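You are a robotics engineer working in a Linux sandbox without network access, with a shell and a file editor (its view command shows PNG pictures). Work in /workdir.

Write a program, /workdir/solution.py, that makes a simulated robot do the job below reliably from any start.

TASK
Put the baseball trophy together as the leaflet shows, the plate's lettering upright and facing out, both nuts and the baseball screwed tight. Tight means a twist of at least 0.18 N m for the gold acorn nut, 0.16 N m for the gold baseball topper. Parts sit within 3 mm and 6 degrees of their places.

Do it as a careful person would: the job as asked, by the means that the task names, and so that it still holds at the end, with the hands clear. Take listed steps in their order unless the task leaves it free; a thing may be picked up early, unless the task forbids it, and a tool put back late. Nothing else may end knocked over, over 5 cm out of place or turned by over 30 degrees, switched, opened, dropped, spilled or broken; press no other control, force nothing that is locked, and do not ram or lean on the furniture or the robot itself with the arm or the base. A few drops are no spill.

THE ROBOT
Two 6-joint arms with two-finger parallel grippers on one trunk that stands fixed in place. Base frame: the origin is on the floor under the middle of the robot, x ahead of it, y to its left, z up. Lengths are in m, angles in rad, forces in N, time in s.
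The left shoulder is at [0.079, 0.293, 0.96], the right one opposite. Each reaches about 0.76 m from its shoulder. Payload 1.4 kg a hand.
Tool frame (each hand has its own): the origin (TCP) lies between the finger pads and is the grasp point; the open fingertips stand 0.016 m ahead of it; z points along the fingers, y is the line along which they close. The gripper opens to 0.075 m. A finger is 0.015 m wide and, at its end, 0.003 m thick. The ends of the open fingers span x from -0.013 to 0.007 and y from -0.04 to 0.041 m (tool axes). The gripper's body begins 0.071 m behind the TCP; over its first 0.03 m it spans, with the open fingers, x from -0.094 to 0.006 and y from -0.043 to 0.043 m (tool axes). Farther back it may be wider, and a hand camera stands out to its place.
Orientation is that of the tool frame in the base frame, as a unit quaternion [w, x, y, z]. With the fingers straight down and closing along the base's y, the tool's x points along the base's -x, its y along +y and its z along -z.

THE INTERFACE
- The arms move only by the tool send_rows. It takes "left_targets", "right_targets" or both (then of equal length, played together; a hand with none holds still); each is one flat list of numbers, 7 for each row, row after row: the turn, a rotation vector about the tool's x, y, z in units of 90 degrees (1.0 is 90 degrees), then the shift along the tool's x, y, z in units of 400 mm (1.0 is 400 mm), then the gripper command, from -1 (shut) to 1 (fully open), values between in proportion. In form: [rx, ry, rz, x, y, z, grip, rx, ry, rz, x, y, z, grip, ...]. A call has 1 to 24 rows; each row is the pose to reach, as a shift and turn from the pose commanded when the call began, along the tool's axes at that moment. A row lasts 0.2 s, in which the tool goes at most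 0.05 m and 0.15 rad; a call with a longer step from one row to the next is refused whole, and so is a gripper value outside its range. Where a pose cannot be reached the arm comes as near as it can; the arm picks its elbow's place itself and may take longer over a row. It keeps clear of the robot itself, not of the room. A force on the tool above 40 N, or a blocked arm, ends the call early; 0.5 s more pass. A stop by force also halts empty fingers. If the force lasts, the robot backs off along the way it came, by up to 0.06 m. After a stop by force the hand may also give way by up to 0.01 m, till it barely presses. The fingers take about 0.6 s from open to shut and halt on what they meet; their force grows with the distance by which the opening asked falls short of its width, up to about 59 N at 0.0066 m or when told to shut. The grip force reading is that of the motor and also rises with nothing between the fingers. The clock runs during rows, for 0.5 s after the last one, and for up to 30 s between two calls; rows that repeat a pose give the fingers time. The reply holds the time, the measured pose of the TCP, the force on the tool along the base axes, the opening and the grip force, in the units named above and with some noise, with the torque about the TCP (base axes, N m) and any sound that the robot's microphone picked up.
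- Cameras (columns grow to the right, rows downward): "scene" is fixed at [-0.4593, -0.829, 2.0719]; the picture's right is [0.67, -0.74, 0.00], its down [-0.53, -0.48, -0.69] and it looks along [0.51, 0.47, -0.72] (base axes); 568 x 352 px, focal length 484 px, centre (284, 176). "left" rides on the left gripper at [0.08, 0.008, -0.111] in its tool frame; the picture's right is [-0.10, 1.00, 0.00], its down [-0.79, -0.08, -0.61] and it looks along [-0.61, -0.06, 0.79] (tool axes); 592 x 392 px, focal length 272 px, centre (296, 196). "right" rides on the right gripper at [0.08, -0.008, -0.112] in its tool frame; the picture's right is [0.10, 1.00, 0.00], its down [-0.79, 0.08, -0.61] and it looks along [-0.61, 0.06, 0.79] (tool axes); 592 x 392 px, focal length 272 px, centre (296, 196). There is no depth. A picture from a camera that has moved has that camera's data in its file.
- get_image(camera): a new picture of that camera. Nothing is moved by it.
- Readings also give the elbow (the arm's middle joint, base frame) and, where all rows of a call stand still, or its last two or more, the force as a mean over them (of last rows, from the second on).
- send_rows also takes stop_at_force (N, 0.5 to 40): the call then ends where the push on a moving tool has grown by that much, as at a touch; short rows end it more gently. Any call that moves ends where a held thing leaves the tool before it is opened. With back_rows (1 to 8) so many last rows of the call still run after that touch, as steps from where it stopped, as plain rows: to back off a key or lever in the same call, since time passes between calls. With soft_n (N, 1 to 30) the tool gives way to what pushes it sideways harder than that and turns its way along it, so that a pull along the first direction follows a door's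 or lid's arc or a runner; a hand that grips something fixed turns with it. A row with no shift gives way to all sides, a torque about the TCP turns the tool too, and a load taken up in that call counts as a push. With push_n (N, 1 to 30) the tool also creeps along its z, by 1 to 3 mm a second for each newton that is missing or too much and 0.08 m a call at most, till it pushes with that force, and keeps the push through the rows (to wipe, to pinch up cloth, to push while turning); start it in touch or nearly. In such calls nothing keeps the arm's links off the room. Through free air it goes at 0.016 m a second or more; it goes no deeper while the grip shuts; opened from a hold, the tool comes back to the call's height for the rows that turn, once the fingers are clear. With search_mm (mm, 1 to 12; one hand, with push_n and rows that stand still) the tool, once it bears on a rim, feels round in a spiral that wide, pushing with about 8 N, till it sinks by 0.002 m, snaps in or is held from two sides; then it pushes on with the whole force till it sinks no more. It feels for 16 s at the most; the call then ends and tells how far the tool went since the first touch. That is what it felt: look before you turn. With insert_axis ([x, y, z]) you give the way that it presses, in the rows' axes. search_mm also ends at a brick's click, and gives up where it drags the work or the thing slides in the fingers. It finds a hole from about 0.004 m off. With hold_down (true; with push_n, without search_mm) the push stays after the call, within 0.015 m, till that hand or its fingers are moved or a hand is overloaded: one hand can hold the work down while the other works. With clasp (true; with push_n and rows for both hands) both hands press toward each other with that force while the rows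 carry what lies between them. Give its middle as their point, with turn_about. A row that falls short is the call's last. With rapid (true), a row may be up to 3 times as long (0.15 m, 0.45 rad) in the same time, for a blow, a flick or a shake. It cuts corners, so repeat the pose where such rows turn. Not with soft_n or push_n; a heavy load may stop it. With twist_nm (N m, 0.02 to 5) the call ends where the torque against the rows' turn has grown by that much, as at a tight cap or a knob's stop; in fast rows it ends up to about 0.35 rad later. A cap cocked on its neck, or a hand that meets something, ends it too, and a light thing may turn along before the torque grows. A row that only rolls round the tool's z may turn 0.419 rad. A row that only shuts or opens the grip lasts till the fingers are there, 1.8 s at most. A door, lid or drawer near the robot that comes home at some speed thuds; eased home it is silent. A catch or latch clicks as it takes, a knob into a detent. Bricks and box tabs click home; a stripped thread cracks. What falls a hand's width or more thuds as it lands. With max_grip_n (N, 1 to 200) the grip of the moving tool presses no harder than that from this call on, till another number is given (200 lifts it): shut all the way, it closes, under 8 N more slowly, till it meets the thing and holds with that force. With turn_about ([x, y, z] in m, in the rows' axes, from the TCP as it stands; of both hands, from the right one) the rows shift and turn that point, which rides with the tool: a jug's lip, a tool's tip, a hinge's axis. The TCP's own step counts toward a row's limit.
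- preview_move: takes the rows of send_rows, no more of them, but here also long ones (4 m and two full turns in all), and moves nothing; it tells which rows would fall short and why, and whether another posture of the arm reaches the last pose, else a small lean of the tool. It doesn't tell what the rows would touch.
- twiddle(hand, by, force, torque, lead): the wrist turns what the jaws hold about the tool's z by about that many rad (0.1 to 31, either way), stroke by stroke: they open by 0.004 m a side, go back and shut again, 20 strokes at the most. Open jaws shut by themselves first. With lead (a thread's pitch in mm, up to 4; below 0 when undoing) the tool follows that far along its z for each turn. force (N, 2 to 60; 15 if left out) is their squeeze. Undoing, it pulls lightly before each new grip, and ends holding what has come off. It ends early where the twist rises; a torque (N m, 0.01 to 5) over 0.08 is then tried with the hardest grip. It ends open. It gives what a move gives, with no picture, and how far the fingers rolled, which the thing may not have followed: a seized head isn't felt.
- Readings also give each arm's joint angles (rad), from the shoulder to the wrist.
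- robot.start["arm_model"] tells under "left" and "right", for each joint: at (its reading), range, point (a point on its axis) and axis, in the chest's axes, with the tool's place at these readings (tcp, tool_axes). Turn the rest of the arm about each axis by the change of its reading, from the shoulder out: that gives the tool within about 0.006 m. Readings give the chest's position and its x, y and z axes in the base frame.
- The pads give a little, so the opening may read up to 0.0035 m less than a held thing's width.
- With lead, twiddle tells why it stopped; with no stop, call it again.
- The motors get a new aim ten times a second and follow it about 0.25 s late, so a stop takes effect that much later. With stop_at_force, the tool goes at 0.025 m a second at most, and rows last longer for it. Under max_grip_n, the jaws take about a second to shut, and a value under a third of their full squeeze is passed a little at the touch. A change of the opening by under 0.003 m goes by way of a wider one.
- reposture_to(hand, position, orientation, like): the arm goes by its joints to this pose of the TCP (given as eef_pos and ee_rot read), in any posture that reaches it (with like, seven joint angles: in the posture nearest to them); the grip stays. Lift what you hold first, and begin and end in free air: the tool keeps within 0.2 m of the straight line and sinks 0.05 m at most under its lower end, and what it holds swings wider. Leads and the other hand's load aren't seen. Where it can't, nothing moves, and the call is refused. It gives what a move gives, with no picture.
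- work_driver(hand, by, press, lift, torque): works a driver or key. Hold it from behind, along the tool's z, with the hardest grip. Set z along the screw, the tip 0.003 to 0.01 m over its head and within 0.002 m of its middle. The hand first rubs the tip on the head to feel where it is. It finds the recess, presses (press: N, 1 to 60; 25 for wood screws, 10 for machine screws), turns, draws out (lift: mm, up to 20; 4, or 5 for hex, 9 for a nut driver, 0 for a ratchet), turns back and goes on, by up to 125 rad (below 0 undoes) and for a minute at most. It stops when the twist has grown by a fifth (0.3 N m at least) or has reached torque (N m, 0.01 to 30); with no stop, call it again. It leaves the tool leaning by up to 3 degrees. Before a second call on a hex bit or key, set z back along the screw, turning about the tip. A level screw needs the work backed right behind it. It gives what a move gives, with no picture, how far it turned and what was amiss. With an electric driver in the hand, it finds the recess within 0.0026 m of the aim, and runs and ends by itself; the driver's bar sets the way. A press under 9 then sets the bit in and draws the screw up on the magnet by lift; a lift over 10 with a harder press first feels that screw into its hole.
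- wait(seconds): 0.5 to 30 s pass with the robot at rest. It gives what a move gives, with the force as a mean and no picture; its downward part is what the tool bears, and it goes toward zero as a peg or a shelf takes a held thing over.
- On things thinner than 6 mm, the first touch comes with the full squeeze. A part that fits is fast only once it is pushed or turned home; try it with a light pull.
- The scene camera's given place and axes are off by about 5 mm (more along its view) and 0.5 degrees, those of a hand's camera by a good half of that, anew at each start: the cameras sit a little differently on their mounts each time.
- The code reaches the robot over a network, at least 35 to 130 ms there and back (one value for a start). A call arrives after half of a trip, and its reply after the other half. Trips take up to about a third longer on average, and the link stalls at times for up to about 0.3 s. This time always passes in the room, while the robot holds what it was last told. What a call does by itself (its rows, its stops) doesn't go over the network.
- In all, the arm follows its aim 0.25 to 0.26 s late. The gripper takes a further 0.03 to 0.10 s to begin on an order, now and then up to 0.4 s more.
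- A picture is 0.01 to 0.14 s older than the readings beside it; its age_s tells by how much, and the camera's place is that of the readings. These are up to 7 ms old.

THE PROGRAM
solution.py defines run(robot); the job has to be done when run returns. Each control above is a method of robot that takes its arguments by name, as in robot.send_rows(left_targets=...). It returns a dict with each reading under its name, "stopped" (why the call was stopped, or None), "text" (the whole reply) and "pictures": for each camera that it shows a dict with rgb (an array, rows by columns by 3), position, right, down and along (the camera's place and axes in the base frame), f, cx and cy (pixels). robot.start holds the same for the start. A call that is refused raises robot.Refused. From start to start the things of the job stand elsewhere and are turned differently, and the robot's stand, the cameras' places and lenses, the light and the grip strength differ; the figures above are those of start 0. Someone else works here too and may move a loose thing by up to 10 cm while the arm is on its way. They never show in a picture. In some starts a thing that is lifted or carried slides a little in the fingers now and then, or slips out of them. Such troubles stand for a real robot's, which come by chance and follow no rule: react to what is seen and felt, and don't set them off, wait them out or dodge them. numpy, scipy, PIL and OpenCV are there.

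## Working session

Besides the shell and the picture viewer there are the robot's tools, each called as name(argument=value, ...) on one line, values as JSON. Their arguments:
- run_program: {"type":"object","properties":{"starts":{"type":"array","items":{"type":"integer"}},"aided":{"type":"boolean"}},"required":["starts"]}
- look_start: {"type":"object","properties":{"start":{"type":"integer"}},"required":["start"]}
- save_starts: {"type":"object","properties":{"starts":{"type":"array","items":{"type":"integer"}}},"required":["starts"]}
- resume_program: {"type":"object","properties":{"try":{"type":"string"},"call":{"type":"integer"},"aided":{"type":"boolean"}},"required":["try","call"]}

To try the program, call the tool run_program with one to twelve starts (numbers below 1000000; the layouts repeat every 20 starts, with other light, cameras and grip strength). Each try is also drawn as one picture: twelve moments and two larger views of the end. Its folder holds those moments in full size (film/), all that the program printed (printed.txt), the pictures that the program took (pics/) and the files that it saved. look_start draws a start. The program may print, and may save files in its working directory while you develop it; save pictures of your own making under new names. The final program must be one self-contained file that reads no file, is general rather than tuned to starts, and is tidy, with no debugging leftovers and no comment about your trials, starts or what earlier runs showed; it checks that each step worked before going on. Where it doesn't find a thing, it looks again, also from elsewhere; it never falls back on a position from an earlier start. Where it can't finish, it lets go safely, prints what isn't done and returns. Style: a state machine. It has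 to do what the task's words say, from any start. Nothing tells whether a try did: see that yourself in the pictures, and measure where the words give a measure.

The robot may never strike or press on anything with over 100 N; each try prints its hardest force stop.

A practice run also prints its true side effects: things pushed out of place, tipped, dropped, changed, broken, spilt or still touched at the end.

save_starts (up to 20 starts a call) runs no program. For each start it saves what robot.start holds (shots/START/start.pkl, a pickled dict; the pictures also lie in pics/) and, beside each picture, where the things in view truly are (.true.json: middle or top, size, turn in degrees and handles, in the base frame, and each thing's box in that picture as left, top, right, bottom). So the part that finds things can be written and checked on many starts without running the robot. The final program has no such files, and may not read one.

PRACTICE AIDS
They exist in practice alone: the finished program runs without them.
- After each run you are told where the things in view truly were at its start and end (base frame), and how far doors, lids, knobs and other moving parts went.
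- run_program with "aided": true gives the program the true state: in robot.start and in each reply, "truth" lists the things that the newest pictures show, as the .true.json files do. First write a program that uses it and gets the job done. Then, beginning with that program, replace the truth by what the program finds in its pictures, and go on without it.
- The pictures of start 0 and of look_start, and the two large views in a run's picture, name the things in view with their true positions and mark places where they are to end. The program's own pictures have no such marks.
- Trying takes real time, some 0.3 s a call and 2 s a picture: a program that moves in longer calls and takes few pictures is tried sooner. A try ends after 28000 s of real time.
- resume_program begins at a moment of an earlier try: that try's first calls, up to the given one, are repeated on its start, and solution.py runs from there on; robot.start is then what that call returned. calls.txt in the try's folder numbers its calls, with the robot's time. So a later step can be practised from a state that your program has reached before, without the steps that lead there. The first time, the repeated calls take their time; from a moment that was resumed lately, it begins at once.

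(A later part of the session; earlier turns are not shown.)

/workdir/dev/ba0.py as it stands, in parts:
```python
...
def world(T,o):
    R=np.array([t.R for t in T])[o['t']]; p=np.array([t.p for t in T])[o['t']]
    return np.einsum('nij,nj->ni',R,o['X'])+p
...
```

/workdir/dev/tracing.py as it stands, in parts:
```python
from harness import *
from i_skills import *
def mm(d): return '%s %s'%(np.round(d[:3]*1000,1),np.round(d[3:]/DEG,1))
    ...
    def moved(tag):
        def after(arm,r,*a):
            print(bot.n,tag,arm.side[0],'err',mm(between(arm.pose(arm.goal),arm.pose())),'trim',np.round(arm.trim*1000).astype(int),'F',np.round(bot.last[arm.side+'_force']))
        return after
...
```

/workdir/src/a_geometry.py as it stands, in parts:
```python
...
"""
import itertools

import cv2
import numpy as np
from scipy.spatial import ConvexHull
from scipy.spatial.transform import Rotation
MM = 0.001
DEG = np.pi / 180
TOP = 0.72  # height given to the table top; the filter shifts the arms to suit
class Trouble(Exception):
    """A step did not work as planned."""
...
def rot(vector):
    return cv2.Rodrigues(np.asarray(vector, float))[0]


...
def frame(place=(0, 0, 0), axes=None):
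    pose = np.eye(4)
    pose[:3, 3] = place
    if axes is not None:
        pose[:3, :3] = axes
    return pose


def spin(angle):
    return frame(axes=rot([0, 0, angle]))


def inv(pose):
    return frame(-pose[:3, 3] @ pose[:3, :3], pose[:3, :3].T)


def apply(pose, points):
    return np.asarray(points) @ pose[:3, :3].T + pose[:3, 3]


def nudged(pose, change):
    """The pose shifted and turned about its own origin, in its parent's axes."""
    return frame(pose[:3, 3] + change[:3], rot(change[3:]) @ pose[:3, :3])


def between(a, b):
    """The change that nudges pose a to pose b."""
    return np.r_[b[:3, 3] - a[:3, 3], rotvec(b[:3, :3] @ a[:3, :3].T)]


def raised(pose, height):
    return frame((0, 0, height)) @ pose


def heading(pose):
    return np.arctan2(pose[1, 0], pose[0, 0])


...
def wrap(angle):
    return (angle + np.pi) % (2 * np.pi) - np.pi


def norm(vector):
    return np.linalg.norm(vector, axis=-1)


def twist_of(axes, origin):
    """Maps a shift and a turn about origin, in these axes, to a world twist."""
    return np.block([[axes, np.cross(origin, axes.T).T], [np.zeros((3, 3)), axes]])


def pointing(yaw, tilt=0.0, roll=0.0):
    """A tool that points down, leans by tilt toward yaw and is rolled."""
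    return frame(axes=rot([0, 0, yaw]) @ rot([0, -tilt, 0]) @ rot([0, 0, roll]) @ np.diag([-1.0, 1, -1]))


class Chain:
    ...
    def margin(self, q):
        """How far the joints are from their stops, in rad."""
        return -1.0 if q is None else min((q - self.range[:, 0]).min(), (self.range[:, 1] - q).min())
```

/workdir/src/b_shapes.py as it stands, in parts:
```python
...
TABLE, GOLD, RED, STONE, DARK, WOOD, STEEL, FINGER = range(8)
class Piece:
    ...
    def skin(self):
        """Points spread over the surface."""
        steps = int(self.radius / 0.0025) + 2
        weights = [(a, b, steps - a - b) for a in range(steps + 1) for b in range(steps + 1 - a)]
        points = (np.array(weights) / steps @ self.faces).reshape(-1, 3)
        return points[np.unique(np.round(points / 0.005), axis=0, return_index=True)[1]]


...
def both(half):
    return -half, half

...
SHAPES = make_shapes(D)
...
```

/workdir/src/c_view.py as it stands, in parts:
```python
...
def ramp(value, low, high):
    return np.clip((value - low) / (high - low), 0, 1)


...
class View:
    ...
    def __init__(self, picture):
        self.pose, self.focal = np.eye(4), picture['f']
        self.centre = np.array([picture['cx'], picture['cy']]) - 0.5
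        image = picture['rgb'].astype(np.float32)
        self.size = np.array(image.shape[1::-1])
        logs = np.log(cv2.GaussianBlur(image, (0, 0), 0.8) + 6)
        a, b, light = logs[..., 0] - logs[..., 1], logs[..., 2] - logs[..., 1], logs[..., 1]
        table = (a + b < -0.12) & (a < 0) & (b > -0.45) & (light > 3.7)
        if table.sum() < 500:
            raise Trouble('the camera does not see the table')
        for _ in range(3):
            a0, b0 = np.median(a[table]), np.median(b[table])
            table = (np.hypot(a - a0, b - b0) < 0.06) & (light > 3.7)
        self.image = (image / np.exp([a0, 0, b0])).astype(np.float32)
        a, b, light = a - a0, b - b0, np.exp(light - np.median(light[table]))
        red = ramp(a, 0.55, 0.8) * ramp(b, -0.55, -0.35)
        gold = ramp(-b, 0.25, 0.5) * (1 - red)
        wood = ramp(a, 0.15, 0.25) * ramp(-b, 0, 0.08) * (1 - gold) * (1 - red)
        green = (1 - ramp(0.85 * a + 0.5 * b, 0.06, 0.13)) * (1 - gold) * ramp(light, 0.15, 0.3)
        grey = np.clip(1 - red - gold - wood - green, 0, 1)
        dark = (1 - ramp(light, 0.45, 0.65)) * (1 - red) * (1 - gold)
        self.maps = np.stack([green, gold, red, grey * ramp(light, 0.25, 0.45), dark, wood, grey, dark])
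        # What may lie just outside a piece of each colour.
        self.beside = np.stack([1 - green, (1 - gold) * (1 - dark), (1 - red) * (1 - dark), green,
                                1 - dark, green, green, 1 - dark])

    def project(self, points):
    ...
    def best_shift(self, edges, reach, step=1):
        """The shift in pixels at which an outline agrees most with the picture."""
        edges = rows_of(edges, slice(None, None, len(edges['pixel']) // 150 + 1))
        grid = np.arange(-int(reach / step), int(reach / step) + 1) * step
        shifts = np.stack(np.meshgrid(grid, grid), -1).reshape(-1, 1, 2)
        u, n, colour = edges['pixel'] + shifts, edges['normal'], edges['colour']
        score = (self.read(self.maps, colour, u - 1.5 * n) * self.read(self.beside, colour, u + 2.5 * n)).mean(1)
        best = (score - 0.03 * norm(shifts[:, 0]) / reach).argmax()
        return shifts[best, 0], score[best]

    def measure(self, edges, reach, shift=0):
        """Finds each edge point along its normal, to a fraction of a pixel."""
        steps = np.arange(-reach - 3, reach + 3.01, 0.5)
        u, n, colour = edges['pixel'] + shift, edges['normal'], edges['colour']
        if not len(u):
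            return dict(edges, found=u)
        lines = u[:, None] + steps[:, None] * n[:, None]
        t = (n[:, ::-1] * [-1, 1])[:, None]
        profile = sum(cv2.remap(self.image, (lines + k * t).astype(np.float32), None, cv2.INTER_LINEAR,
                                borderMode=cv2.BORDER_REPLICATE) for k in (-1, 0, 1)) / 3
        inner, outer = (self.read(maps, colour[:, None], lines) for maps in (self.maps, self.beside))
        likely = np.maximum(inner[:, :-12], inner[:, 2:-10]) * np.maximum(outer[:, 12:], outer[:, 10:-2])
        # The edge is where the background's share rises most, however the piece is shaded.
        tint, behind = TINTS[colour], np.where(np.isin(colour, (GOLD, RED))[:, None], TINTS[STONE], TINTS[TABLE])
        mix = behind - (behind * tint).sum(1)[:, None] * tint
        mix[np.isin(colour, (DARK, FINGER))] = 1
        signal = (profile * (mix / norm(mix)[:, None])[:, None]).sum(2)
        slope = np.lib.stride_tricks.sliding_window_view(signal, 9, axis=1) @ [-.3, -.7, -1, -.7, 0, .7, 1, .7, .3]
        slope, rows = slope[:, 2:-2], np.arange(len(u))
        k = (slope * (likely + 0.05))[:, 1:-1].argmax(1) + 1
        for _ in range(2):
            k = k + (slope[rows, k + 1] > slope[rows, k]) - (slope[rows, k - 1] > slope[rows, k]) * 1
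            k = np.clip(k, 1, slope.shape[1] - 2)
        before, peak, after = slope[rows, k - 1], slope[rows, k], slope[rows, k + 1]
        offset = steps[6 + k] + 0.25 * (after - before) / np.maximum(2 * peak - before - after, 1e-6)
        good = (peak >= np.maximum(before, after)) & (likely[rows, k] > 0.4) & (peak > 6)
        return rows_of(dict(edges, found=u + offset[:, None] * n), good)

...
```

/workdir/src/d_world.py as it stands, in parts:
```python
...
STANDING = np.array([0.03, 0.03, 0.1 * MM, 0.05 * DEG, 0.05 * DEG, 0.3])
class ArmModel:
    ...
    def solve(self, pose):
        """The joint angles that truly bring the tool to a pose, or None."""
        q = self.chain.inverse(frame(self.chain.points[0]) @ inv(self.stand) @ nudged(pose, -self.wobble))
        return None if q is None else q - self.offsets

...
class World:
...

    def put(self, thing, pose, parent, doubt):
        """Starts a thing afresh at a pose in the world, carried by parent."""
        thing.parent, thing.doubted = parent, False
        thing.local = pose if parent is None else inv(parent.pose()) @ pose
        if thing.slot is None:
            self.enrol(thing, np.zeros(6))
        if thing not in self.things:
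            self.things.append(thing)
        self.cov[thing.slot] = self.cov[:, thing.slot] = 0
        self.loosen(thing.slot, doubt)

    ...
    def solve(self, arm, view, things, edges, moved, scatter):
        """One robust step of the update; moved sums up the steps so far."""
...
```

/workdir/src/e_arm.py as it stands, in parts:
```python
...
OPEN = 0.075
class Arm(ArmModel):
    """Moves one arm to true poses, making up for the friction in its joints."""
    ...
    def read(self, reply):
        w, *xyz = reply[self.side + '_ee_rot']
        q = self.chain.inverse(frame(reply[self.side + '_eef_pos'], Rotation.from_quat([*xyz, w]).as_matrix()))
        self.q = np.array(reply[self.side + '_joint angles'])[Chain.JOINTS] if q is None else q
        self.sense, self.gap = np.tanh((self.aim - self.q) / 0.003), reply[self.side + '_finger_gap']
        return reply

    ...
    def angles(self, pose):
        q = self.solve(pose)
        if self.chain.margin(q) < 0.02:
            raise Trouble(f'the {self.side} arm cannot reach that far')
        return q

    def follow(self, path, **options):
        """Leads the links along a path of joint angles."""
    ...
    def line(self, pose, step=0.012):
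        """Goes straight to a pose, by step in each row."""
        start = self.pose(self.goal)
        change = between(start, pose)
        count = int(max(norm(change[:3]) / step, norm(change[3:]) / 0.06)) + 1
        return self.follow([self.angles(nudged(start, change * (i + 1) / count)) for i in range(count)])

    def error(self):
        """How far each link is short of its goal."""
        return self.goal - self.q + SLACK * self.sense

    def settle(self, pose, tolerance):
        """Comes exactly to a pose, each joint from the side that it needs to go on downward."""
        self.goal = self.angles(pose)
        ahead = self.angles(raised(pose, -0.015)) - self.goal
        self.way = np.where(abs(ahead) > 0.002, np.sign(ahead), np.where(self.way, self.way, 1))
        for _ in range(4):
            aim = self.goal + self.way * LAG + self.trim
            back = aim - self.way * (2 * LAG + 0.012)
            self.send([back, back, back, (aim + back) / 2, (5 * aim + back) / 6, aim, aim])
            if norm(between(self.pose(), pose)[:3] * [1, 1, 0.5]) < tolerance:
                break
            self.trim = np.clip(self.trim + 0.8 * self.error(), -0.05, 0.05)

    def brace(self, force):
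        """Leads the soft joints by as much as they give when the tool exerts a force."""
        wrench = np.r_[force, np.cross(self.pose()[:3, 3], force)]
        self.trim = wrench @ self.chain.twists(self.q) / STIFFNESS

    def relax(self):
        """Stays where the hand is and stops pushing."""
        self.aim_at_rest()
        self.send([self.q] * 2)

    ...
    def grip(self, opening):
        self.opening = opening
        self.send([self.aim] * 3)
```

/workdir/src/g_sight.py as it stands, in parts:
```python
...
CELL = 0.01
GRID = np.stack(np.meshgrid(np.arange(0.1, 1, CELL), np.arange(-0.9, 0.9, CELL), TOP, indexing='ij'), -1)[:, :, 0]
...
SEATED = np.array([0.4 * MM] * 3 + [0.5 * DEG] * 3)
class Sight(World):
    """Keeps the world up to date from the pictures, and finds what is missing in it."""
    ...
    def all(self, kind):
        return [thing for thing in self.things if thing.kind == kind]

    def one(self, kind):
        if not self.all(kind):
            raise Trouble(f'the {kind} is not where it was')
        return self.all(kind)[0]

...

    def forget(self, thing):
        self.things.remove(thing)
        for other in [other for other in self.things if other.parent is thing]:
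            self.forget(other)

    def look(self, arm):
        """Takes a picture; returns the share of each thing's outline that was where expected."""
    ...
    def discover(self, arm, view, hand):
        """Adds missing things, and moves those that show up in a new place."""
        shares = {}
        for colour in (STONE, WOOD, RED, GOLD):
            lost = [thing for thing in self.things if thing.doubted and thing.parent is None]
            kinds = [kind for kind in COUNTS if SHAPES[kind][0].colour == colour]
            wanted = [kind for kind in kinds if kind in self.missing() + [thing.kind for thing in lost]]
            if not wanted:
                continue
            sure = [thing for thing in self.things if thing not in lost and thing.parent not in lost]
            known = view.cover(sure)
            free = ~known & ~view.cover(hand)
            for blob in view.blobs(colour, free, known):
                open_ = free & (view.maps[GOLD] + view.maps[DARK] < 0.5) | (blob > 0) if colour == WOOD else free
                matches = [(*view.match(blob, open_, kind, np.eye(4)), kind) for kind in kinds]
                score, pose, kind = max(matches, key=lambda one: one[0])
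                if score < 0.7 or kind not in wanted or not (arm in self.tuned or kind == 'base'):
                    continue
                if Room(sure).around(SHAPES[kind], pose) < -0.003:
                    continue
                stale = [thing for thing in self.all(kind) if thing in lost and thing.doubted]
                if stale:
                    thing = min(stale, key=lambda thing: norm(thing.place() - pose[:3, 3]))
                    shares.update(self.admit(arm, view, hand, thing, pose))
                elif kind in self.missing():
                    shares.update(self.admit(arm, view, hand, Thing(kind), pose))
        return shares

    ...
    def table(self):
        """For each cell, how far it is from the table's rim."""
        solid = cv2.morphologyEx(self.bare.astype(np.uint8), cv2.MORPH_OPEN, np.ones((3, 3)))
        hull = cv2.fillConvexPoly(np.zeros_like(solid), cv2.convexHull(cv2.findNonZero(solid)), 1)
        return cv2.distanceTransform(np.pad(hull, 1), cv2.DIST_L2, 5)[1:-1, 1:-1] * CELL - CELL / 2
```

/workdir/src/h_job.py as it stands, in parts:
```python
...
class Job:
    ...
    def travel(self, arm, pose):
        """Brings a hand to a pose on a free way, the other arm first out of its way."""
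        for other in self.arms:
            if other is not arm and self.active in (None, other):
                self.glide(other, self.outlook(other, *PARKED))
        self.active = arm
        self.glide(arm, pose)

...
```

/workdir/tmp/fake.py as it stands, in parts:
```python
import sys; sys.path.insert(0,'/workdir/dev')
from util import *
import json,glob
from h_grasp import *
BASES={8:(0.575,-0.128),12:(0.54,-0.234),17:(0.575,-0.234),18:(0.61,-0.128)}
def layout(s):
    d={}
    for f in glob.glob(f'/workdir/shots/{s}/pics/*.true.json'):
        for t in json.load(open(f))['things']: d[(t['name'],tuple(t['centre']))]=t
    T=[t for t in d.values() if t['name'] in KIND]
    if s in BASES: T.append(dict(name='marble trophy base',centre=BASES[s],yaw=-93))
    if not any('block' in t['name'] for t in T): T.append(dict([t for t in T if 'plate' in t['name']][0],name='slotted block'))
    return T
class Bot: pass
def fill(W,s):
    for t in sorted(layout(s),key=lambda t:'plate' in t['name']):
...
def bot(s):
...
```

```bash
cd /workdir; cat $(ls -d runs/* | tail -1)/printed.txt | cut -c1-170
```

```text
[ 1.  1.  1. -1.  1.  1.]
mode 0
[[-0.7  0.2 -1.3 -0.3 -0.6 -0.8 -0.5 -1.2 -0.2 -0.3 -0.3 -0.2 -0.3 -0.3 -0.4 -0.7 -0.4 -0.5]
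 [ 0.3  1.   1.5  0.7  1.6  2.3  1.4  1.4  1.7  1.7  0.9  1.2  0.9  1.   1.5  1.7  1.   1.7]
 [-1.  -0.2 -1.2 -0.8 -2.1 -1.5 -1.6 -1.3 -1.2 -1.9 -1.  -0.8 -1.1 -0.5 -0.8 -2.  -2.4 -1.8]]
mode 1
[[-0.7 -0.2 -0.2 -0.6 -0.8 -0.4 -0.6 -0.3  0.2 -1.1  0.2 -0.  -0.4  0.3  0.1 -0.  -0.7 -0.4]
 [ 1.   1.2  1.8  1.3  0.3  1.2  0.8  1.1  0.8  0.9  1.5  0.8  1.5  0.7  1.   0.9  0.8  1.2]
 [-3.8 -2.6 -1.8 -2.2 -3.3 -3.4 -1.7 -2.1 -2.2 -4.6 -2.2 -1.4 -2.7 -2.1 -2.4 -2.6 -4.6 -3.9]]
mode 2
[[ 0.1  0.8  0.5  1.4  0.8  1.8  1.1  0.6  0.9 -0.6  0.4  0.9  0.5  1.7  1.   0.5  1.9  0.3]
 [ 0.8  1.2  0.1  1.1  1.5  0.3  0.2  0.3 -0.4  1.3  1.2  0.7  1.  -0.7 -0.1  0.2  1.3  1.1]
 [-1.9 -1.  -0.9 -0.6 -3.1 -1.4 -0.8 -3.5 -0.7 -5.  -0.5 -0.7 -1.3 -0.4 -0.3 -1.5 -0.1 -2.9]]
mode 3
[[ 1.1  1.6  1.   0.4  1.2  0.1  0.4  1.6  0.1  0.4  0.1  0.4  1.   0.6  0.6  0.3  1.1  0.7]
 [ 0.3 -0.   0.6 -0.8  0.5  0.6 -0.  -0.2  0.3  0.3 -0.   0.1  0.2  0.1  0.5  0.5  0.1  0.5]
 [-2.3 -1.8 -2.3 -1.2 -0.3 -2.  -0.8 -1.8 -1.5 -1.  -3.3 -1.8 -1.5 -1.9 -3.2 -2.1 -2.  -2.1]]
```

```bash
cd /workdir; python3 - <<'E'
p='src/a_geometry.py'; s=open(p).read()
s=s.replace("import itertools\n","import itertools\nfrom collections import Counter, namedtuple\n").replace("import ConvexHull","import ConvexHull, cKDTree")
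open(p,'w').write(s)

p='src/c_view.py'; s=open(p).read()
s=s.replace("""        # What may lie just outside a piece of each colour.
        self.beside = np.stack([1 - green, (1 - gold) * (1 - dark), (1 - red) * (1 - dark), green,
                                1 - dark, green, green, 1 - dark])
""","""        # What may lie just inside and just outside the outline of a piece of each colour.
        self.inner, lit = self.maps.copy(), np.maximum(1 - dark, green)
        self.inner[RED] = np.maximum(red, ramp(a, 0.2, 0.35) * ramp(b, -0.25, -0.12))
        self.beside = np.stack([1 - green, (1 - gold) * lit, (1 - self.inner[RED]) * lit, green,
                                1 - dark, green, green, 1 - dark])
""")
s=s.replace("score = (self.read(self.maps, colour, u - 1.5 * n)","score = (self.read(self.inner, colour, u - 1.5 * n)").replace("for maps in (self.maps, self.beside))","for maps in (self.inner, self.beside))")
open(p,'w').write(s)

p='src/d_world.py'; s=open(p).read()
s=s.replace("    def put(self,","""    def jostle(self, thing, shift, turn):
        \"\"\"Allows for a held thing having slid and turned between the fingers.\"\"\"
        lever = np.linalg.inv(twist_of(np.eye(3), thing.local[:3, 3])) * np.repeat([shift, turn], 3)
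        self.cov[np.ix_(thing.slot, thing.slot)] += lever @ lever.T

    def put(self,""")
open(p,'w').write(s)

p='src/e_arm.py'; s=open(p).read()
s=s.replace("for _ in range(4):\n            aim","for _ in range(3):\n            aim").replace("self.trim + 0.8 * self.error()","self.trim + 0.6 * self.error()")
open(p,'w').write(s)
E
cat > src/f_plan.py <<'E'
from e_arm import *
# -------------------------------------------------------------- free space

SKINS = {kind: np.vstack([piece.skin() for piece in pieces]) for kind, pieces in SHAPES.items()}
CORNERS = {kind: np.vstack([piece.faces.reshape(-1, 3) for piece in pieces]) for kind, pieces in SHAPES.items()}
STAND_FRONT, STAND_TOP = 0.185, 0.92  # the hands keep out of the robot's own stand

Body = namedtuple('Body', 'kind pose')
Load = namedtuple('Load', 'kind local')


def bodies(arm, q, opening, load=None):
    """Wrist, hand and load at these joint angles."""
    tool = arm.pose(q)
    parts = [('palm', np.eye(4)), ('camera', np.eye(4)), ('wrist', frame(arm.chain.wrist) @ spin(-arm.chain.senses[5] * q[5])),
             ('left finger', frame((0, opening / 2, 0))), ('right finger', frame((0, -opening / 2, 0)))]
    return [Body(kind, tool @ local) for kind, local in parts + ([(load.kind, load.local)] if load else [])]


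def skin_of(parts):
    return np.vstack([np.zeros((0, 3))] + [apply(pose, SKINS[kind]) for kind, pose in parts])


class Room:
    """Tells how much room a hand has among the things on the table."""

    def __init__(self, things, points=()):
        self.points = np.vstack([skin_of((thing.kind, thing.pose()) for thing in things), *points])

    def gap(self, parts, most=0.03):
        """The distance from bodies to the nearest thing, up to most."""
        least = most
        for kind, pose in parts:
            for piece in SHAPES[kind]:
                offsets = self.points - apply(pose, piece.middle)
                near = self.points[np.einsum('ij,ij->i', offsets, offsets) < (piece.radius + least) ** 2]
                if len(near):
                    least = min(least, (apply(inv(pose), near) @ piece.planes[:, :3].T + piece.planes[:, 3]).max(1).min())
        return least

    def clearance(self, parts, touching=False):
        """The gap to things, table and stand; with touching, fingers and load may meet the table."""
        least = self.gap(parts)
        for kind, pose in parts:
            corners = apply(pose, CORNERS[kind])
            least = min(least, np.maximum(corners[:, 0] - STAND_FRONT, corners[:, 2] - STAND_TOP).min() + 0.02)
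            if not touching or kind in ('palm', 'camera', 'wrist'):
                least = min(least, corners[:, 2].min() - TOP)
        return least

    def route(self, arm, goal):
        """A path of joint angles on which hand and load touch nothing."""
        def room_at(q):
            return self.clearance(bodies(arm, q, arm.gap, arm.held)) if arm.chain.margin(q) > 0.02 else -1

        def stretch(a, b):
            step = between(arm.pose(a), arm.pose(b))
            return list(np.linspace(a, b, int(max(norm(step[:3]) / 0.025, abs(b - a).max() / 0.1)) + 2)[1:])

        def free(q):
            place = arm.pose(q)[:3, 3]
            return room_at(q) >= min(0.025, *(room + 0.25 * norm(place - end) for room, end in zip(tight, places)))

        def lifted(q, height):
            pose = raised(arm.pose(q), height)
            inward = np.r_[arm.chain.shoulder - pose[:2, 3], 0]
            for share in np.arange(0, 0.4, 0.03):
                above = arm.solve(frame(inward * share) @ pose)
                if arm.chain.margin(above) > 0.04:
                    return above
            return q

        ends = arm.goal, goal
        places, tight = [arm.pose(q)[:3, 3] for q in ends], [room_at(q) - 0.003 for q in ends]
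        chance, levels = np.random.default_rng(0), max(place[2] for place in places) + np.arange(0, 0.2, 0.03)
        detours = [[]] + [[lifted(q, level - place[2]) for q, place in zip(ends, places)] for level in levels]
        detours += [[a, (a + b) / 2 + chance.normal(0, 0.25, 6), b] for a, b in detours[1:] for _ in range(12)]
        for vias in detours:
            stops = [ends[0], *vias, goal]
            legs = [stretch(a, b) for a, b in zip(stops, stops[1:])]
            if all(free(q) for leg in legs for q in leg):
                return [q for leg in legs for q in leg + leg[-1:]]
        raise Trouble(f'the {arm.side} arm finds no free way')
E
sed -i 's/if Room(sure).around(SHAPES\[kind\], pose) < -0.003:/if Room(sure).gap([(kind, pose)]) < -0.003:/' src/g_sight.py
cat > src/h_grasp.py <<'E'
from g_sight import *
# ----------------------------------------------------------------- planning

# Where each kind is held: the place on it, how far ahead of the TCP, and its width there.
Hold = namedtuple('Hold', 'place depth width')
HOLDS = {
    'base': Hold((0, -30.3, 29.5), 11, 16),
    'plate': Hold((0, 0, 29), 9, 3),
    'ring': Hold((0, 0, 5.5), 11.5, 42),
    'column': Hold((0, 0, 58), 3, 30),
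    'slab': Hold((0, 0, 17.5), 11, 6),
    'nut': Hold((0, 0, 7.5), 10, 26),
    'topper': Hold((0, 0, 59.7), 0, 54),
}

# The leaflet's steps: the place of each part on the base, and the height at which it enters.
Step = namedtuple('Step', 'kind place entry')
STEPS = [Step('plate', (0, -30.3, 26), 34)] + [
    Step(kind, (x, 9.5, height), 151)
    for kind, height, xs in (('ring', 24, both(62)), ('column', 40, both(62)), ('slab', 125, [0]),
                             ('nut', 137, both(62)), ('topper', 137, [0])) for x in xs]
HOVER, BACK_OFF = 0.006, 0.05

# A plan takes a thing with the tool at one pose and brings it to goal; sweep is the room that needs.
Plan = namedtuple('Plan', 'cost arm tool goal sweep', defaults=(None, []))


def wide(kind):
    """The opening with which the fingers come to a part."""
    return min(OPEN, (HOLDS[kind].width + (16 if kind == 'base' else 24)) * MM)


def seat_on(base, step, turn=0.0):
    return base @ frame(np.array(step.place) * MM) @ spin(turn)


def heights(step):
    """How far over its place a part is let go and is lined up; a ring slides down the rest of its rod."""
    return 0.058 * (step.kind == 'ring'), (step.entry - step.place[2]) * MM + HOVER


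def strain(arm, tool):
    """What a pose costs: more near a joint's stop or full stretch, endless out of reach."""
    q = arm.solve(tool)
    if arm.chain.margin(q) < 0.05 or q[2] < 0.45:
        return np.inf
    return 0.25 * q[5] ** 2 + 2 * max(0, 0.9 - q[2]) + 2 * max(0, 0.2 - arm.chain.margin(q))


def passing(plan, room, tools, opening, load=None, need=0.004):
    """The plan with the hand passing these poses, and the cost of the lack of room there."""
    sweep, least = [], 1.0
    for tool in tools:
        q = plan.arm.solve(tool)
        parts = q is not None and bodies(plan.arm, q, opening, load)
        least = min(least, room.clearance(parts, touching=True)) if parts else -1
        if least < need:
            return plan._replace(cost=np.inf)
        sweep += parts
    return plan._replace(cost=plan.cost + 40 * max(0, need + 0.015 - least), sweep=plan.sweep + sweep)


def cheapest(options, checked=lambda plan: plan, patience=8):
    """The plan with the least cost, checking the options in their order and only as far as needed."""
    best = Plan(np.inf, None, None)
    for option in sorted(options, key=lambda plan: plan.cost):
        if option.cost >= best.cost or not patience:
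            break
        option = checked(option)
        best = min(best, option, key=lambda plan: plan.cost)
        patience -= option.cost < np.inf
    return best if best.cost < np.inf else None


def grasps(arms, thing, upright=False):
    """The ways within reach to hold a standing part."""
    hold, pose = HOLDS[thing.kind], thing.pose()
    if thing.kind in ('plate', 'base'):
        # The palm has to pass the rods; on the base it may help to close the fingers askew.
        ways = (0, 180), (-45, -38, -30, -15, 15, 30, 38, 45), (0, 5, 10)[:1 + 2 * (thing.kind == 'base')], (0, -7, 7, -14, 14, -22, 22)
    else:
        ways = range(0, 360, 15), [0] if upright else (0, 15, 25, 33, 40, 46, 52, 58, 64), [0], [0]
    for yaw, tilt, skew, along in itertools.product(*ways):
        place = frame((np.array(hold.place) + (along, 0, 0)) * MM, rot([skew * DEG, 0, 0]))
        tool = pose @ place @ pointing(yaw * DEG, tilt * DEG) @ frame((-4 * MM * np.sin(tilt * DEG), 0, -hold.depth * MM))
        for arm in arms:
            cost = strain(arm, tool)
            if cost < np.inf:
                cost = (cost + strain(arm, raised(tool, BACK_OFF))) / 2
                yield Plan(cost + abs(tilt) / 30 + skew / 3 + abs(along) / 40, arm, tool)


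def approached(plan, kind, room):
    return passing(plan, room, [raised(plan.tool, height) for height in (0, 0.025, BACK_OFF)], wide(kind))


def placing(arm, load, goals, span, room):
    """The best of the goals, each with its cost, to lower a held part to; span is the heights over it."""
    options = []
    for cost, goal in goals:
        tool = goal @ inv(load.local)
        cost += strain(arm, raised(tool, span[1] + 0.006))
        if cost < np.inf:
            options.append(Plan(cost + strain(arm, raised(tool, span[0])), arm, tool, goal))
    return cheapest(options, lambda plan: passing(
        plan, room, [raised(plan.tool, height) for height in span], wide(load.kind)), patience=4)


def seating(arm, load, step, base, room):
    """The best turn in which to bring a held part to its place, the camera in front if it can be."""
    turns = np.array({'plate': [0], 'slab': [0, 180]}.get(step.kind, range(0, 360, 15))) * DEG
    goals = [seat_on(base, step, turn) for turn in turns]
    costs = [0.3 * abs(wrap(heading(inv(base) @ goal @ inv(load.local)) + np.pi / 2)) for goal in goals]
    return placing(arm, load, zip(costs, goals), heights(step), room)


def carrying(options, thing, room, lowering, patience=8):
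    """The best of these grasps, given how to plan the lowering of the part."""
    def checked(plan):
        plan = approached(plan, thing.kind, room)
        end = plan.cost < np.inf and lowering(plan.arm, Load(thing.kind, inv(plan.tool) @ thing.pose()))
        if not end:
            return plan._replace(cost=np.inf)
        return plan._replace(cost=plan.cost + end.cost, goal=end.goal, sweep=plan.sweep + end.sweep)
    return cheapest(options, checked, patience)


def mounting(arms, thing, step, base, room):
    """The best way to take a part from where it is straight to its place on the base."""
    return carrying(grasps(arms, thing, upright=True), thing, room, lambda arm, load: seating(arm, load, step, base, room))


def on_grid(values, points):
    cells = np.rint((points[..., :2] - GRID[0, 0, :2]) / CELL).astype(int)
    return values[tuple(np.moveaxis(np.clip(cells, 0, np.array(values.shape) - 1), -1, 0))]


def spots(world, thing, arm, takers, sweep):
    """Free places on the table for a part, with their costs, best within the upright reach of a taker."""
    taken = Room([other for other in world.things if other is not thing], [skin_of(sweep)]).points
    taken, rim = cKDTree(taken[taken[:, 2] < TOP + 0.11, :2]), world.table()
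    cells = GRID[::2, ::2].reshape(-1, 3)
    cells = cells[on_grid(world.bare, cells) & (norm(cells[:, :2] - arm.chain.shoulder) < 0.62)]
    reach = np.min([norm(cells[:, :2] - taker.chain.shoulder) for taker in takers], 0)
    costs = (8 * np.maximum(0, reach - 0.41) + 2 * (reach > 0.455) + 10 * np.maximum(0, 0.32 - cells[:, 0])
             + norm(cells - thing.place()))
    long, found = thing.kind == 'slab', []
    radius = 0.036 if long else norm(CORNERS[thing.kind][:, :2]).max()
    for turn in np.arange(0, 360, 30) * DEG:
        discs = cells[:, None] + np.linspace(-0.06, 0.06, 5)[:, None] * spin(turn)[:3, 0] * long
        gap, edge = taken.query(discs[..., :2])[0].min(1) - radius, on_grid(rim, discs).min(1) - radius
        total = costs + 20 * np.maximum(0, 0.06 - gap) + 20 * np.maximum(0, 0.04 - edge)
        total[(gap < 0.025) | (edge < 0.015)] = np.inf
        found += [(total[i], frame(cells[i]) @ spin(turn)) for i in np.argsort(total)[:30] if total[i] < np.inf]
    return found


def ferrying(world, arms, thing, takers, sweep, room):
    """The best way to move a part to a free place that is clear of sweep."""
    plans = []
    for arm in arms:
        goals = spots(world, thing, arm, takers, sweep)
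        plans.append(goals and carrying(grasps([arm], thing), thing, room, patience=3, lowering=lambda arm, load: placing(
            arm, load, goals, (0, BACK_OFF), room)))
    return cheapest(filter(None, plans))


def rod_strain(arm, base, step):
    """What it costs an arm to work straight down on a step's place."""
    top = seat_on(base, step)[:3, 3] + (0, 0, heights(step)[1] + 0.068)
    return strain(arm, frame(top) @ pointing(np.arctan2(*(top[:2] - arm.chain.shoulder)[::-1])))


def holder_grasps(arms, thing, base):
    """The grasps on the holder or on the plate with which the palm clears the rods, one for each attitude."""
    pose = base.pose() if thing is base else thing.pose() @ inv(seat_on(np.eye(4), STEPS[0]))
    points = [apply(inv(base.pose()) , Room([base] + base.load()).points)]
    own, best = Room([], [apply(pose, points[0][points[0][:, 2] > 0.036])]), {}
    for plan in sorted(grasps(arms, thing), key=lambda plan: plan.cost):
        key = plan.arm, tuple(np.round(plan.tool[:3, :3].ravel(), 2))
        if key not in best and plan.cost < np.inf:
            plan = approached(plan, thing.kind, own)
            if plan.cost < np.inf:
                best[key] = plan._replace(sweep=[])
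    return list(best.values())


def path_to(start, site):
    change = between(start, site)
    return [nudged(start, change * share) for share in np.linspace(0, 1, int(norm(change[:3]) / 0.03) + 2)]


def hauling(options, base, site, room):
    """The best of these grasps to slide the base to a site."""
    def checked(plan):
        load = Load('base', inv(plan.tool) @ base.pose())
        tools = [pose @ inv(load.local) for pose in path_to(base.pose(), site)]
        plan = plan._replace(cost=plan.cost + max(strain(plan.arm, tool) for tool in tools + [raised(tools[-1], 0.04)]), goal=site)
        return passing(plan, room, tools[1:], wide('base'), load, need=0.012)
    return cheapest(options, lambda plan: checked(approached(plan, 'base', room)))


def sites(world, arms, pulls, plate_grasps):
    """Places for the base from which the arms can do the rest, with their costs, the best first."""
    base, plate, rim, found = world.one('base'), world.one('plate'), world.table(), []
    others = [thing for thing in world.things if thing.parent is None and thing is not base]
    outlines = [apply(thing.pose(), SKINS[thing.kind][SKINS[thing.kind][:, 2] < 0.003]) for thing in others]
    owners, outlines = np.repeat(np.arange(len(others)), list(map(len, outlines))), np.vstack(outlines)
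    tolls = np.array([np.inf if thing.kind == 'block' else 0.6 for thing in others])
    cells = GRID[::2, ::2].reshape(-1, 3)
    for turn in np.arange(-20, 31, 10) * DEG:
        axes = spin(heading(base.pose()) + turn)
        rods = cells[:, None] + apply(axes, [np.array(step.place) * MM for step in STEPS[1:3]])
        reach = np.min([norm(rods[..., :2] - arm.chain.shoulder) for arm in arms], 0).max(1)
        edge = on_grid(rim, cells[:, None] + apply(axes, SHAPES['base'][0].corners)).min(1)
        costs = (20 * np.maximum(0, reach - 0.36) + 20 * np.maximum(0, 0.34 - rods[..., 0].min(1))
                 + 20 * np.maximum(0, 0.03 - edge) + 2 * norm(cells - base.place()) + abs(turn))
        for i in np.flatnonzero((reach < 0.41) & (edge > 0.012) & (rods[..., 0].min(1) > 0.29)):
            site = frame(cells[i]) @ axes
            swept = np.any([(abs(apply(inv(pose), outlines)[:, :2]) < (0.11, 0.057)).all(1)
                            for pose in path_to(base.pose(), site)[1:]], 0)
            found.append(Plan(costs[i] + tolls[np.unique(owners[swept])].sum(), None, None, site))

    def least(plans, move):
        return min((plan.cost + strain(plan.arm, move @ plan.tool) for plan in plans), default=np.inf)

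    def checked(plan):
        cost = plan.cost + least(pulls, plan.goal @ inv(base.pose()))
        if plate.parent is not base:
            cost += least(plate_grasps, raised(seat_on(plan.goal, STEPS[0]), 0.02) @ inv(plate.pose()))
        return plan._replace(cost=cost)
    found = sorted(found, key=lambda plan: plan.cost)[:300]
    return sorted((plan for plan in map(checked, found) if plan.cost < np.inf), key=lambda plan: plan.cost)
E
python3 - <<'E'
p='/workdir/src/h_grasp.py'; s=open(p).read()
s=s.replace("def holder_grasps(arms, thing, base):","def holder_grasps(world, arms, thing):")
s=s.replace("""    pose = base.pose() if thing is base else thing.pose() @ inv(seat_on(np.eye(4), STEPS[0]))
    points = [apply(inv(base.pose()) , Room([base] + base.load()).points)]
    own, best = Room([], [apply(pose, points[0][points[0][:, 2] > 0.036])]), {}
""","""    base = world.one('base')
    pose = base.pose() if thing is base else thing.pose() @ inv(seat_on(np.eye(4), STEPS[0]))
    points = apply(inv(base.pose()), Room([one for one in world.stack(base) if one.kind != 'plate']).points)
    own, best = Room([], [apply(pose, points[points[:, 2] > 0.036])]), {}
""")
open(p,'w').write(s)
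p='/workdir/src/g_sight.py'; s=open(p).read()
s=s.replace("""    def forget(self, thing):
        self.things.remove(thing)
        for other in [other for other in self.things if other.parent is thing]:
            self.forget(other)
""","""    def stack(self, thing):
        \"\"\"A thing with all that it carries.\"\"\"
        return [thing] + [other for other in self.things if other.parent is thing]

    def loose(self):
        return [thing for thing in self.things if thing.parent is None and thing.kind not in ('base', 'block')]

    def forget(self, thing):
        self.things = [other for other in self.things if other not in self.stack(thing)]
""")
open(p,'w').write(s)
E
cat > src/i_skills.py <<'E'
from h_grasp import *
# ------------------------------------------------------------------- skills

PARKED = (0.26, 0.52, 1.0, 0.8, 0.15)
DRAG_FORCE = 7
PUT_DOWN = STANDING * [0.1, 0.1, 1, 1, 1, 0.2]


def outlook(arm, x, y, z, yaw, tilt):
    side = np.sign(arm.chain.shoulder[1])
    return frame((x, side * y, z)) @ pointing(side * yaw, tilt)


def standing(pose):
    return frame((*pose[:2, 3], TOP)) @ spin(heading(pose))


class Hands:
    """The moves that the job is made of, each guided and checked by sight."""

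    def __init__(self, robot):
        self.arms = [Arm(robot, side) for side in ('right', 'left')]
        self.world = Sight(self.arms)
        self.active = None

    def room(self, *without):
        return Room([thing for thing in self.world.things if thing not in without])

    def travel(self, arm, pose):
        """Brings a hand to a pose on a free way, the other arm first out of its way."""
        for other in self.arms:
            if other is not arm and self.active in (None, other):
                self.glide(other, outlook(other, *PARKED))
        self.active = arm
        self.glide(arm, pose)

    def glide(self, arm, pose):
        arm.trim = np.zeros(6)
        arm.follow(self.room(arm.held).route(arm, arm.angles(pose)))
        if arm.held is not None:
            self.world.jostle(arm.held, 1 * MM, 2 * DEG)

    def watch(self, arm, *things):
        """Takes a picture in which these things have to show."""
        shares = self.world.look(arm)
        for thing in things:
            if shares.get(thing, 0) < 0.3:
                raise Trouble(f'the {thing.kind} is not where it should be')

    def take(self, arm, thing, tool):
        """Closes the fingers on a part, following it by sight."""
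        relative, width = inv(thing.pose()) @ tool, HOLDS[thing.kind].width * MM
        arm.opening = wide(thing.kind)
        self.travel(arm, raised(tool, BACK_OFF))
        self.watch(arm, thing)
        if norm(between(tool, thing.pose() @ relative)[:3]) > 0.008:
            raise Trouble(f'the {thing.kind} has moved')
        arm.line(raised(thing.pose() @ relative, 0.014))
        self.watch(arm, thing)
        arm.settle(raised(thing.pose() @ relative, 0.01), 0.0012)
        arm.line(thing.pose() @ relative, 0.006)
        arm.grip(0)
        if not width - 0.0045 < arm.gap < width + 0.003:
            raise Trouble(f'the fingers missed the {thing.kind}')
        pose, tool = thing.pose(), arm.pose()
        off = apply(inv(tool) @ pose, np.array(HOLDS[thing.kind].place) * MM)[1]
        self.world.put(thing, frame(-off * tool[:3, 1]) @ pose, arm, np.zeros(6))
        self.world.jostle(thing, 1 * MM, 2 * DEG)
        arm.held = thing

    def drag(self, arm, site):
        """Slides the base over the table by its holder."""
        base = arm.held
        path = path_to(standing(base.pose()), site)
        relative, way = inv(path[0]) @ arm.pose(arm.goal), between(path[0], site)[:3]
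        arm.brace(DRAG_FORCE * way / norm(way))
        for pose in path[1:]:
            arm.line(pose @ relative, 0.006)
            arm.trim = np.clip(arm.trim + 0.5 * arm.error(), -0.2, 0.2)
            self.world.jostle(base, 1 * MM, 2 * DEG)
            self.world.look(arm)
        arm.relax()
        self.let_go(arm, standing(base.pose()), None, PUT_DOWN)

    def lift(self, arm):
        """Raises the part that the fingers have closed on and sees how it sits in them."""
        arm.line(raised(arm.pose(arm.goal), 0.035), 0.008)
        self.watch(arm, arm.held)

    def let_go(self, arm, pose, parent, doubt):
        """Opens the fingers and lifts them clear of the part, which then is at pose."""
        thing, arm.held = arm.held, None
        self.world.put(thing, pose, parent, doubt)
        arm.grip(wide(thing.kind))
        arm.trim = np.zeros(6)
        arm.line(raised(arm.pose(), 0.04))
        self.watch(arm, thing)

    def set_down(self, arm, pose):
        """Stands the held part on the table."""
        thing = arm.held
        self.travel(arm, raised(pose, 0.03) @ inv(thing.local))
        self.watch(arm, thing)
        arm.line(raised(pose, 0.01) @ inv(thing.local))
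        arm.trim = 0.6 * arm.error()
        arm.line(raised(pose, -0.003) @ inv(thing.local), 0.004)
        self.let_go(arm, standing(thing.pose()), None, PUT_DOWN)

    def sink(self, arm, depth):
        """Lowers the hand; returns by how much it fell short."""
        goal = raised(arm.pose(arm.goal), -depth)
        arm.line(goal, 0.004 if depth < 0.02 else 0.008)
        return arm.pose()[2, 3] - goal[2, 3]

    def align(self, arm, step, turn, offset):
        """Brings the held part right over its place, looking until it is."""
        base, thing = self.world.one('base'), arm.held
        for attempt in range(4):
            self.watch(arm, base, thing)
            over = frame((*offset, heights(step)[1])) @ seat_on(base.pose(), step, turn)
            miss = between(thing.pose(), over)
            print('   align', np.round(miss[:3] * 1000, 1), np.round(miss[3:] / DEG, 1))
            if attempt and norm(miss[:2]) < 0.0009 and abs(miss[2]) < 0.002 and norm(miss[3:]) < 0.7 * DEG:
                break
            arm.settle(over @ inv(thing.local), 0.0008)

    def thread(self, arm, step, turn):
        """Gets the held part started on its rod or in its slot, trying a little aside where it meets the rim."""
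        for attempt in range(10):
            offset = 0.0006 * np.sqrt(max(0, attempt - 1)) * np.array([np.cos(2.4 * attempt), np.sin(2.4 * attempt)])
            self.align(arm, step, turn, offset)
            over = arm.pose(arm.goal)
            short = self.sink(arm, HOVER + 0.006)
            print('   short', round(short * 1000, 1))
            if short < 0.0025:
                return
            arm.line(over)
            self.world.jostle(arm.held, 0.5 * MM, 1 * DEG)
        raise Trouble(f'the {step.kind} does not go on')
E
cat > src/j_job.py <<'E'
from i_skills import *
# ------------------------------------------------------------------ the job

# Places to look from, for the left hand: x, y, z, yaw, tilt.
OUTLOOKS = [(0.30, 0.14, 1.03, -0.25, 0.45), (0.36, 0.22, 0.98, -0.1, 0.7), (0.29, 0.2, 1.0, -0.3, 0.05),
            (0.28, 0.36, 0.99, 0.2, 0.05), (0.33, 0.42, 1.0, 0.35, 0.6)]


class Job(Hands):
    """The state machine: each state is a method that returns the next one."""

    def __init__(self, robot):
        super().__init__(robot)
        self.mounted, self.site = {}, None
        self.thing = self.plan = self.then = None
        self.state = self.survey

    def advance(self):
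        self.state = self.state()

    def step(self):
        return next((step for step in STEPS if step not in self.mounted), None)

    def survey(self):
        """Looks over the whole table with both hands."""
        for arm in self.arms:
            for place in OUTLOOKS:
                self.travel(arm, outlook(arm, *place))
                self.world.look(arm)
        return self.choose

    def choose(self):
        """Decides what to do next."""
        step, base = self.step(), self.world.one('base')
        if step is None:
            return None
        if self.site is not None or not self.workable(base):
            return self.relocate
        takers = self.takers(base.pose(), step)
        parts = [thing for thing in self.world.all(step.kind) if thing not in self.mounted.values()]
        parts.sort(key=lambda thing: min(norm(thing.place()[:2] - arm.chain.shoulder) for arm in takers))
        for thing in parts:
            plan = mounting(takers, thing, step, base.pose(), self.room(thing))
            if plan:
                return self.order(thing, plan, self.mount)
        if step.kind == 'plate':
            return self.arrange(parts[0], lambda room: mounting(takers, parts[0], step, base.pose(), room), self.mount)
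        return self.shift(parts[0], takers, [])

    def takers(self, base, step):
        return [arm for arm in self.arms if step.kind == 'plate' or rod_strain(arm, base, step) < np.inf]

    def workable(self, base):
        if not all(self.takers(base.pose(), step) for step in STEPS if step not in self.mounted):
            return False
        plate = self.world.one('plate')
        return STEPS[0] in self.mounted or bool(
            mounting(self.arms, plate, STEPS[0], base.pose(), self.room(plate, *self.world.loose())))

    def relocate(self):
        """Picks a site for the base within the arms' upright reach, and clears the way there."""
        base, plate = self.world.one('base'), self.world.one('plate')
        pulls = holder_grasps(self.world, self.arms, base)
        fixed = self.room(*self.world.stack(base), *self.world.loose())
        if self.site is None or not hauling(pulls, base, self.site, fixed):
            plate_grasps = [] if STEPS[0] in self.mounted else holder_grasps(self.world, self.arms, plate)
            options = (plan.goal for plan in sites(self.world, self.arms, pulls, plate_grasps)[:40])
            self.site = next((site for site in options if hauling(pulls, base, site, fixed)), None)
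        if self.site is None:
            raise Trouble('there is no site for the base')
        return self.arrange(base, lambda room: hauling(pulls, base, self.site, room), self.haul)

    def arrange(self, thing, planner, then, sweep=(), waiting=()):
        """Orders a move of a thing or, where other parts are in its way, first that of one of those."""
        stack, loose = self.world.stack(thing), [other for other in self.world.loose() if other not in waiting]
        plan = planner(self.room(*stack))
        if plan:
            return self.order(thing, plan, then)
        plan = planner(self.room(*stack, *loose))
        if not plan:
            raise Trouble(f'the {thing.kind} is out of reach')
        blocker = min((other for other in loose if other is not thing), key=lambda other: Room([other]).gap(plan.sweep))
        base = self.world.one('base').pose() if self.site is None else self.site
        takers = {arm for step in STEPS if step.kind == blocker.kind for arm in self.takers(base, step)}
        return self.shift(blocker, takers or self.arms, [*sweep, *plan.sweep], [*waiting, thing])

    def shift(self, thing, takers, sweep, waiting=()):
        return self.arrange(thing, lambda room: ferrying(self.world, self.arms, thing, takers, sweep, room),
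                            self.ferry, sweep, waiting)

    def order(self, thing, plan, then):
        self.thing, self.plan, self.then = thing, plan, then
        return self.fetch

    def fetch(self):
        """Takes hold of the thing that is to be moved."""
        self.take(self.plan.arm, self.thing, self.plan.tool)
        if self.thing.kind != 'base':
            self.lift(self.plan.arm)
        return self.then

    def haul(self):
        self.drag(self.plan.arm, self.site)
        self.site = None
        return self.choose

    def ferry(self):
        self.set_down(self.plan.arm, self.plan.goal)
        return self.choose

    def mount(self):
        """Puts the held part in its place on the base."""
        arm, step, base = self.plan.arm, self.step(), self.world.one('base')
        plan = seating(arm, self.thing, step, base.pose(), self.room(self.thing))
        if not plan:
            raise Trouble(f'the {step.kind} cannot be brought to its place as it is held')
        turn, (low, high) = heading(inv(base.pose()) @ plan.goal), heights(step)
        self.travel(arm, raised(plan.tool, high + 0.006))
        if step.kind in ('nut', 'topper'):
            self.align(arm, step, turn, (0, 0))
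            return self.screw
        self.thread(arm, step, turn)
        short = self.sink(arm, high - low - HOVER - 0.006 + 0.004)
        print('   short', round(short * 1000, 1))
        self.let_go(arm, seat_on(base.pose(), step, turn), base, SEATED * 3)
        print('   seat', np.round(between(seat_on(base.pose(), step, turn), self.thing.pose()) * 1000, 1))
        self.mounted[step] = self.thing
        return self.choose

    def screw(self):
        return None
E
rm src/h_job.py; sed -i 's/from i_skills import/from j_job import/' dev/tracing.py; sed -i 's/from h_grasp import/from j_job import/' tmp/fake.py
cat > tmp/t19.py <<'E'
# dry run of the planner over the 20 layouts
from fake import *
import time
for s in map(int,sys.argv[1:]) if sys.argv[1:] else range(20):
    t0=time.time(); J=Job(bot(s)); W=J.world; fill(W,s); J.state=J.choose; out=[]
    try:
      for k in range(200):
        if J.state is None: break
        if J.state==J.fetch:
            p,T=J.plan,J.thing; tilt=round(np.degrees(np.arccos(min(1,-p.tool[2,2]))))
            if J.then==J.mount:
                out.append('%s%s%s/%.1f'%(T.kind[:2].upper(),p.arm.side[0],tilt or '',p.cost)); J.mounted[J.step()]=T; W.put(T,p.goal,W.one('base'),SEATED)
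            else:
                out.append('%s%s%d>(%.2f,%.2f%s)/%.1f'%(T.kind[:2],p.arm.side[0],tilt,*p.goal[:2,3],',%d'%(heading(p.goal)/DEG) if T.kind=='base' else '',p.cost)); W.put(T,p.goal,None,STANDING)
                if J.then==J.haul: J.site=None
            J.state=J.choose
        else: J.advance()
    except Trouble as e: out.append('!!! '+str(e))
    print(s,'%ds'%(time.time()-t0),*out,flush=True)
E
cd tmp; export OMP_NUM_THREADS=1 OPENBLAS_NUM_THREADS=1; (python3 t19.py 0 1 2 3 4 5 6 7 8 9 > o1.txt 2>&1 &  python3 t19.py 10 11 12 13 14 15 16 17 18 19 > o2.txt 2>&1; wait); cat o1.txt o2.txt
```

```text
Still running in the background as job /tmp/bash_jobs.1000/674d272a16a9 (pid 1635).
```

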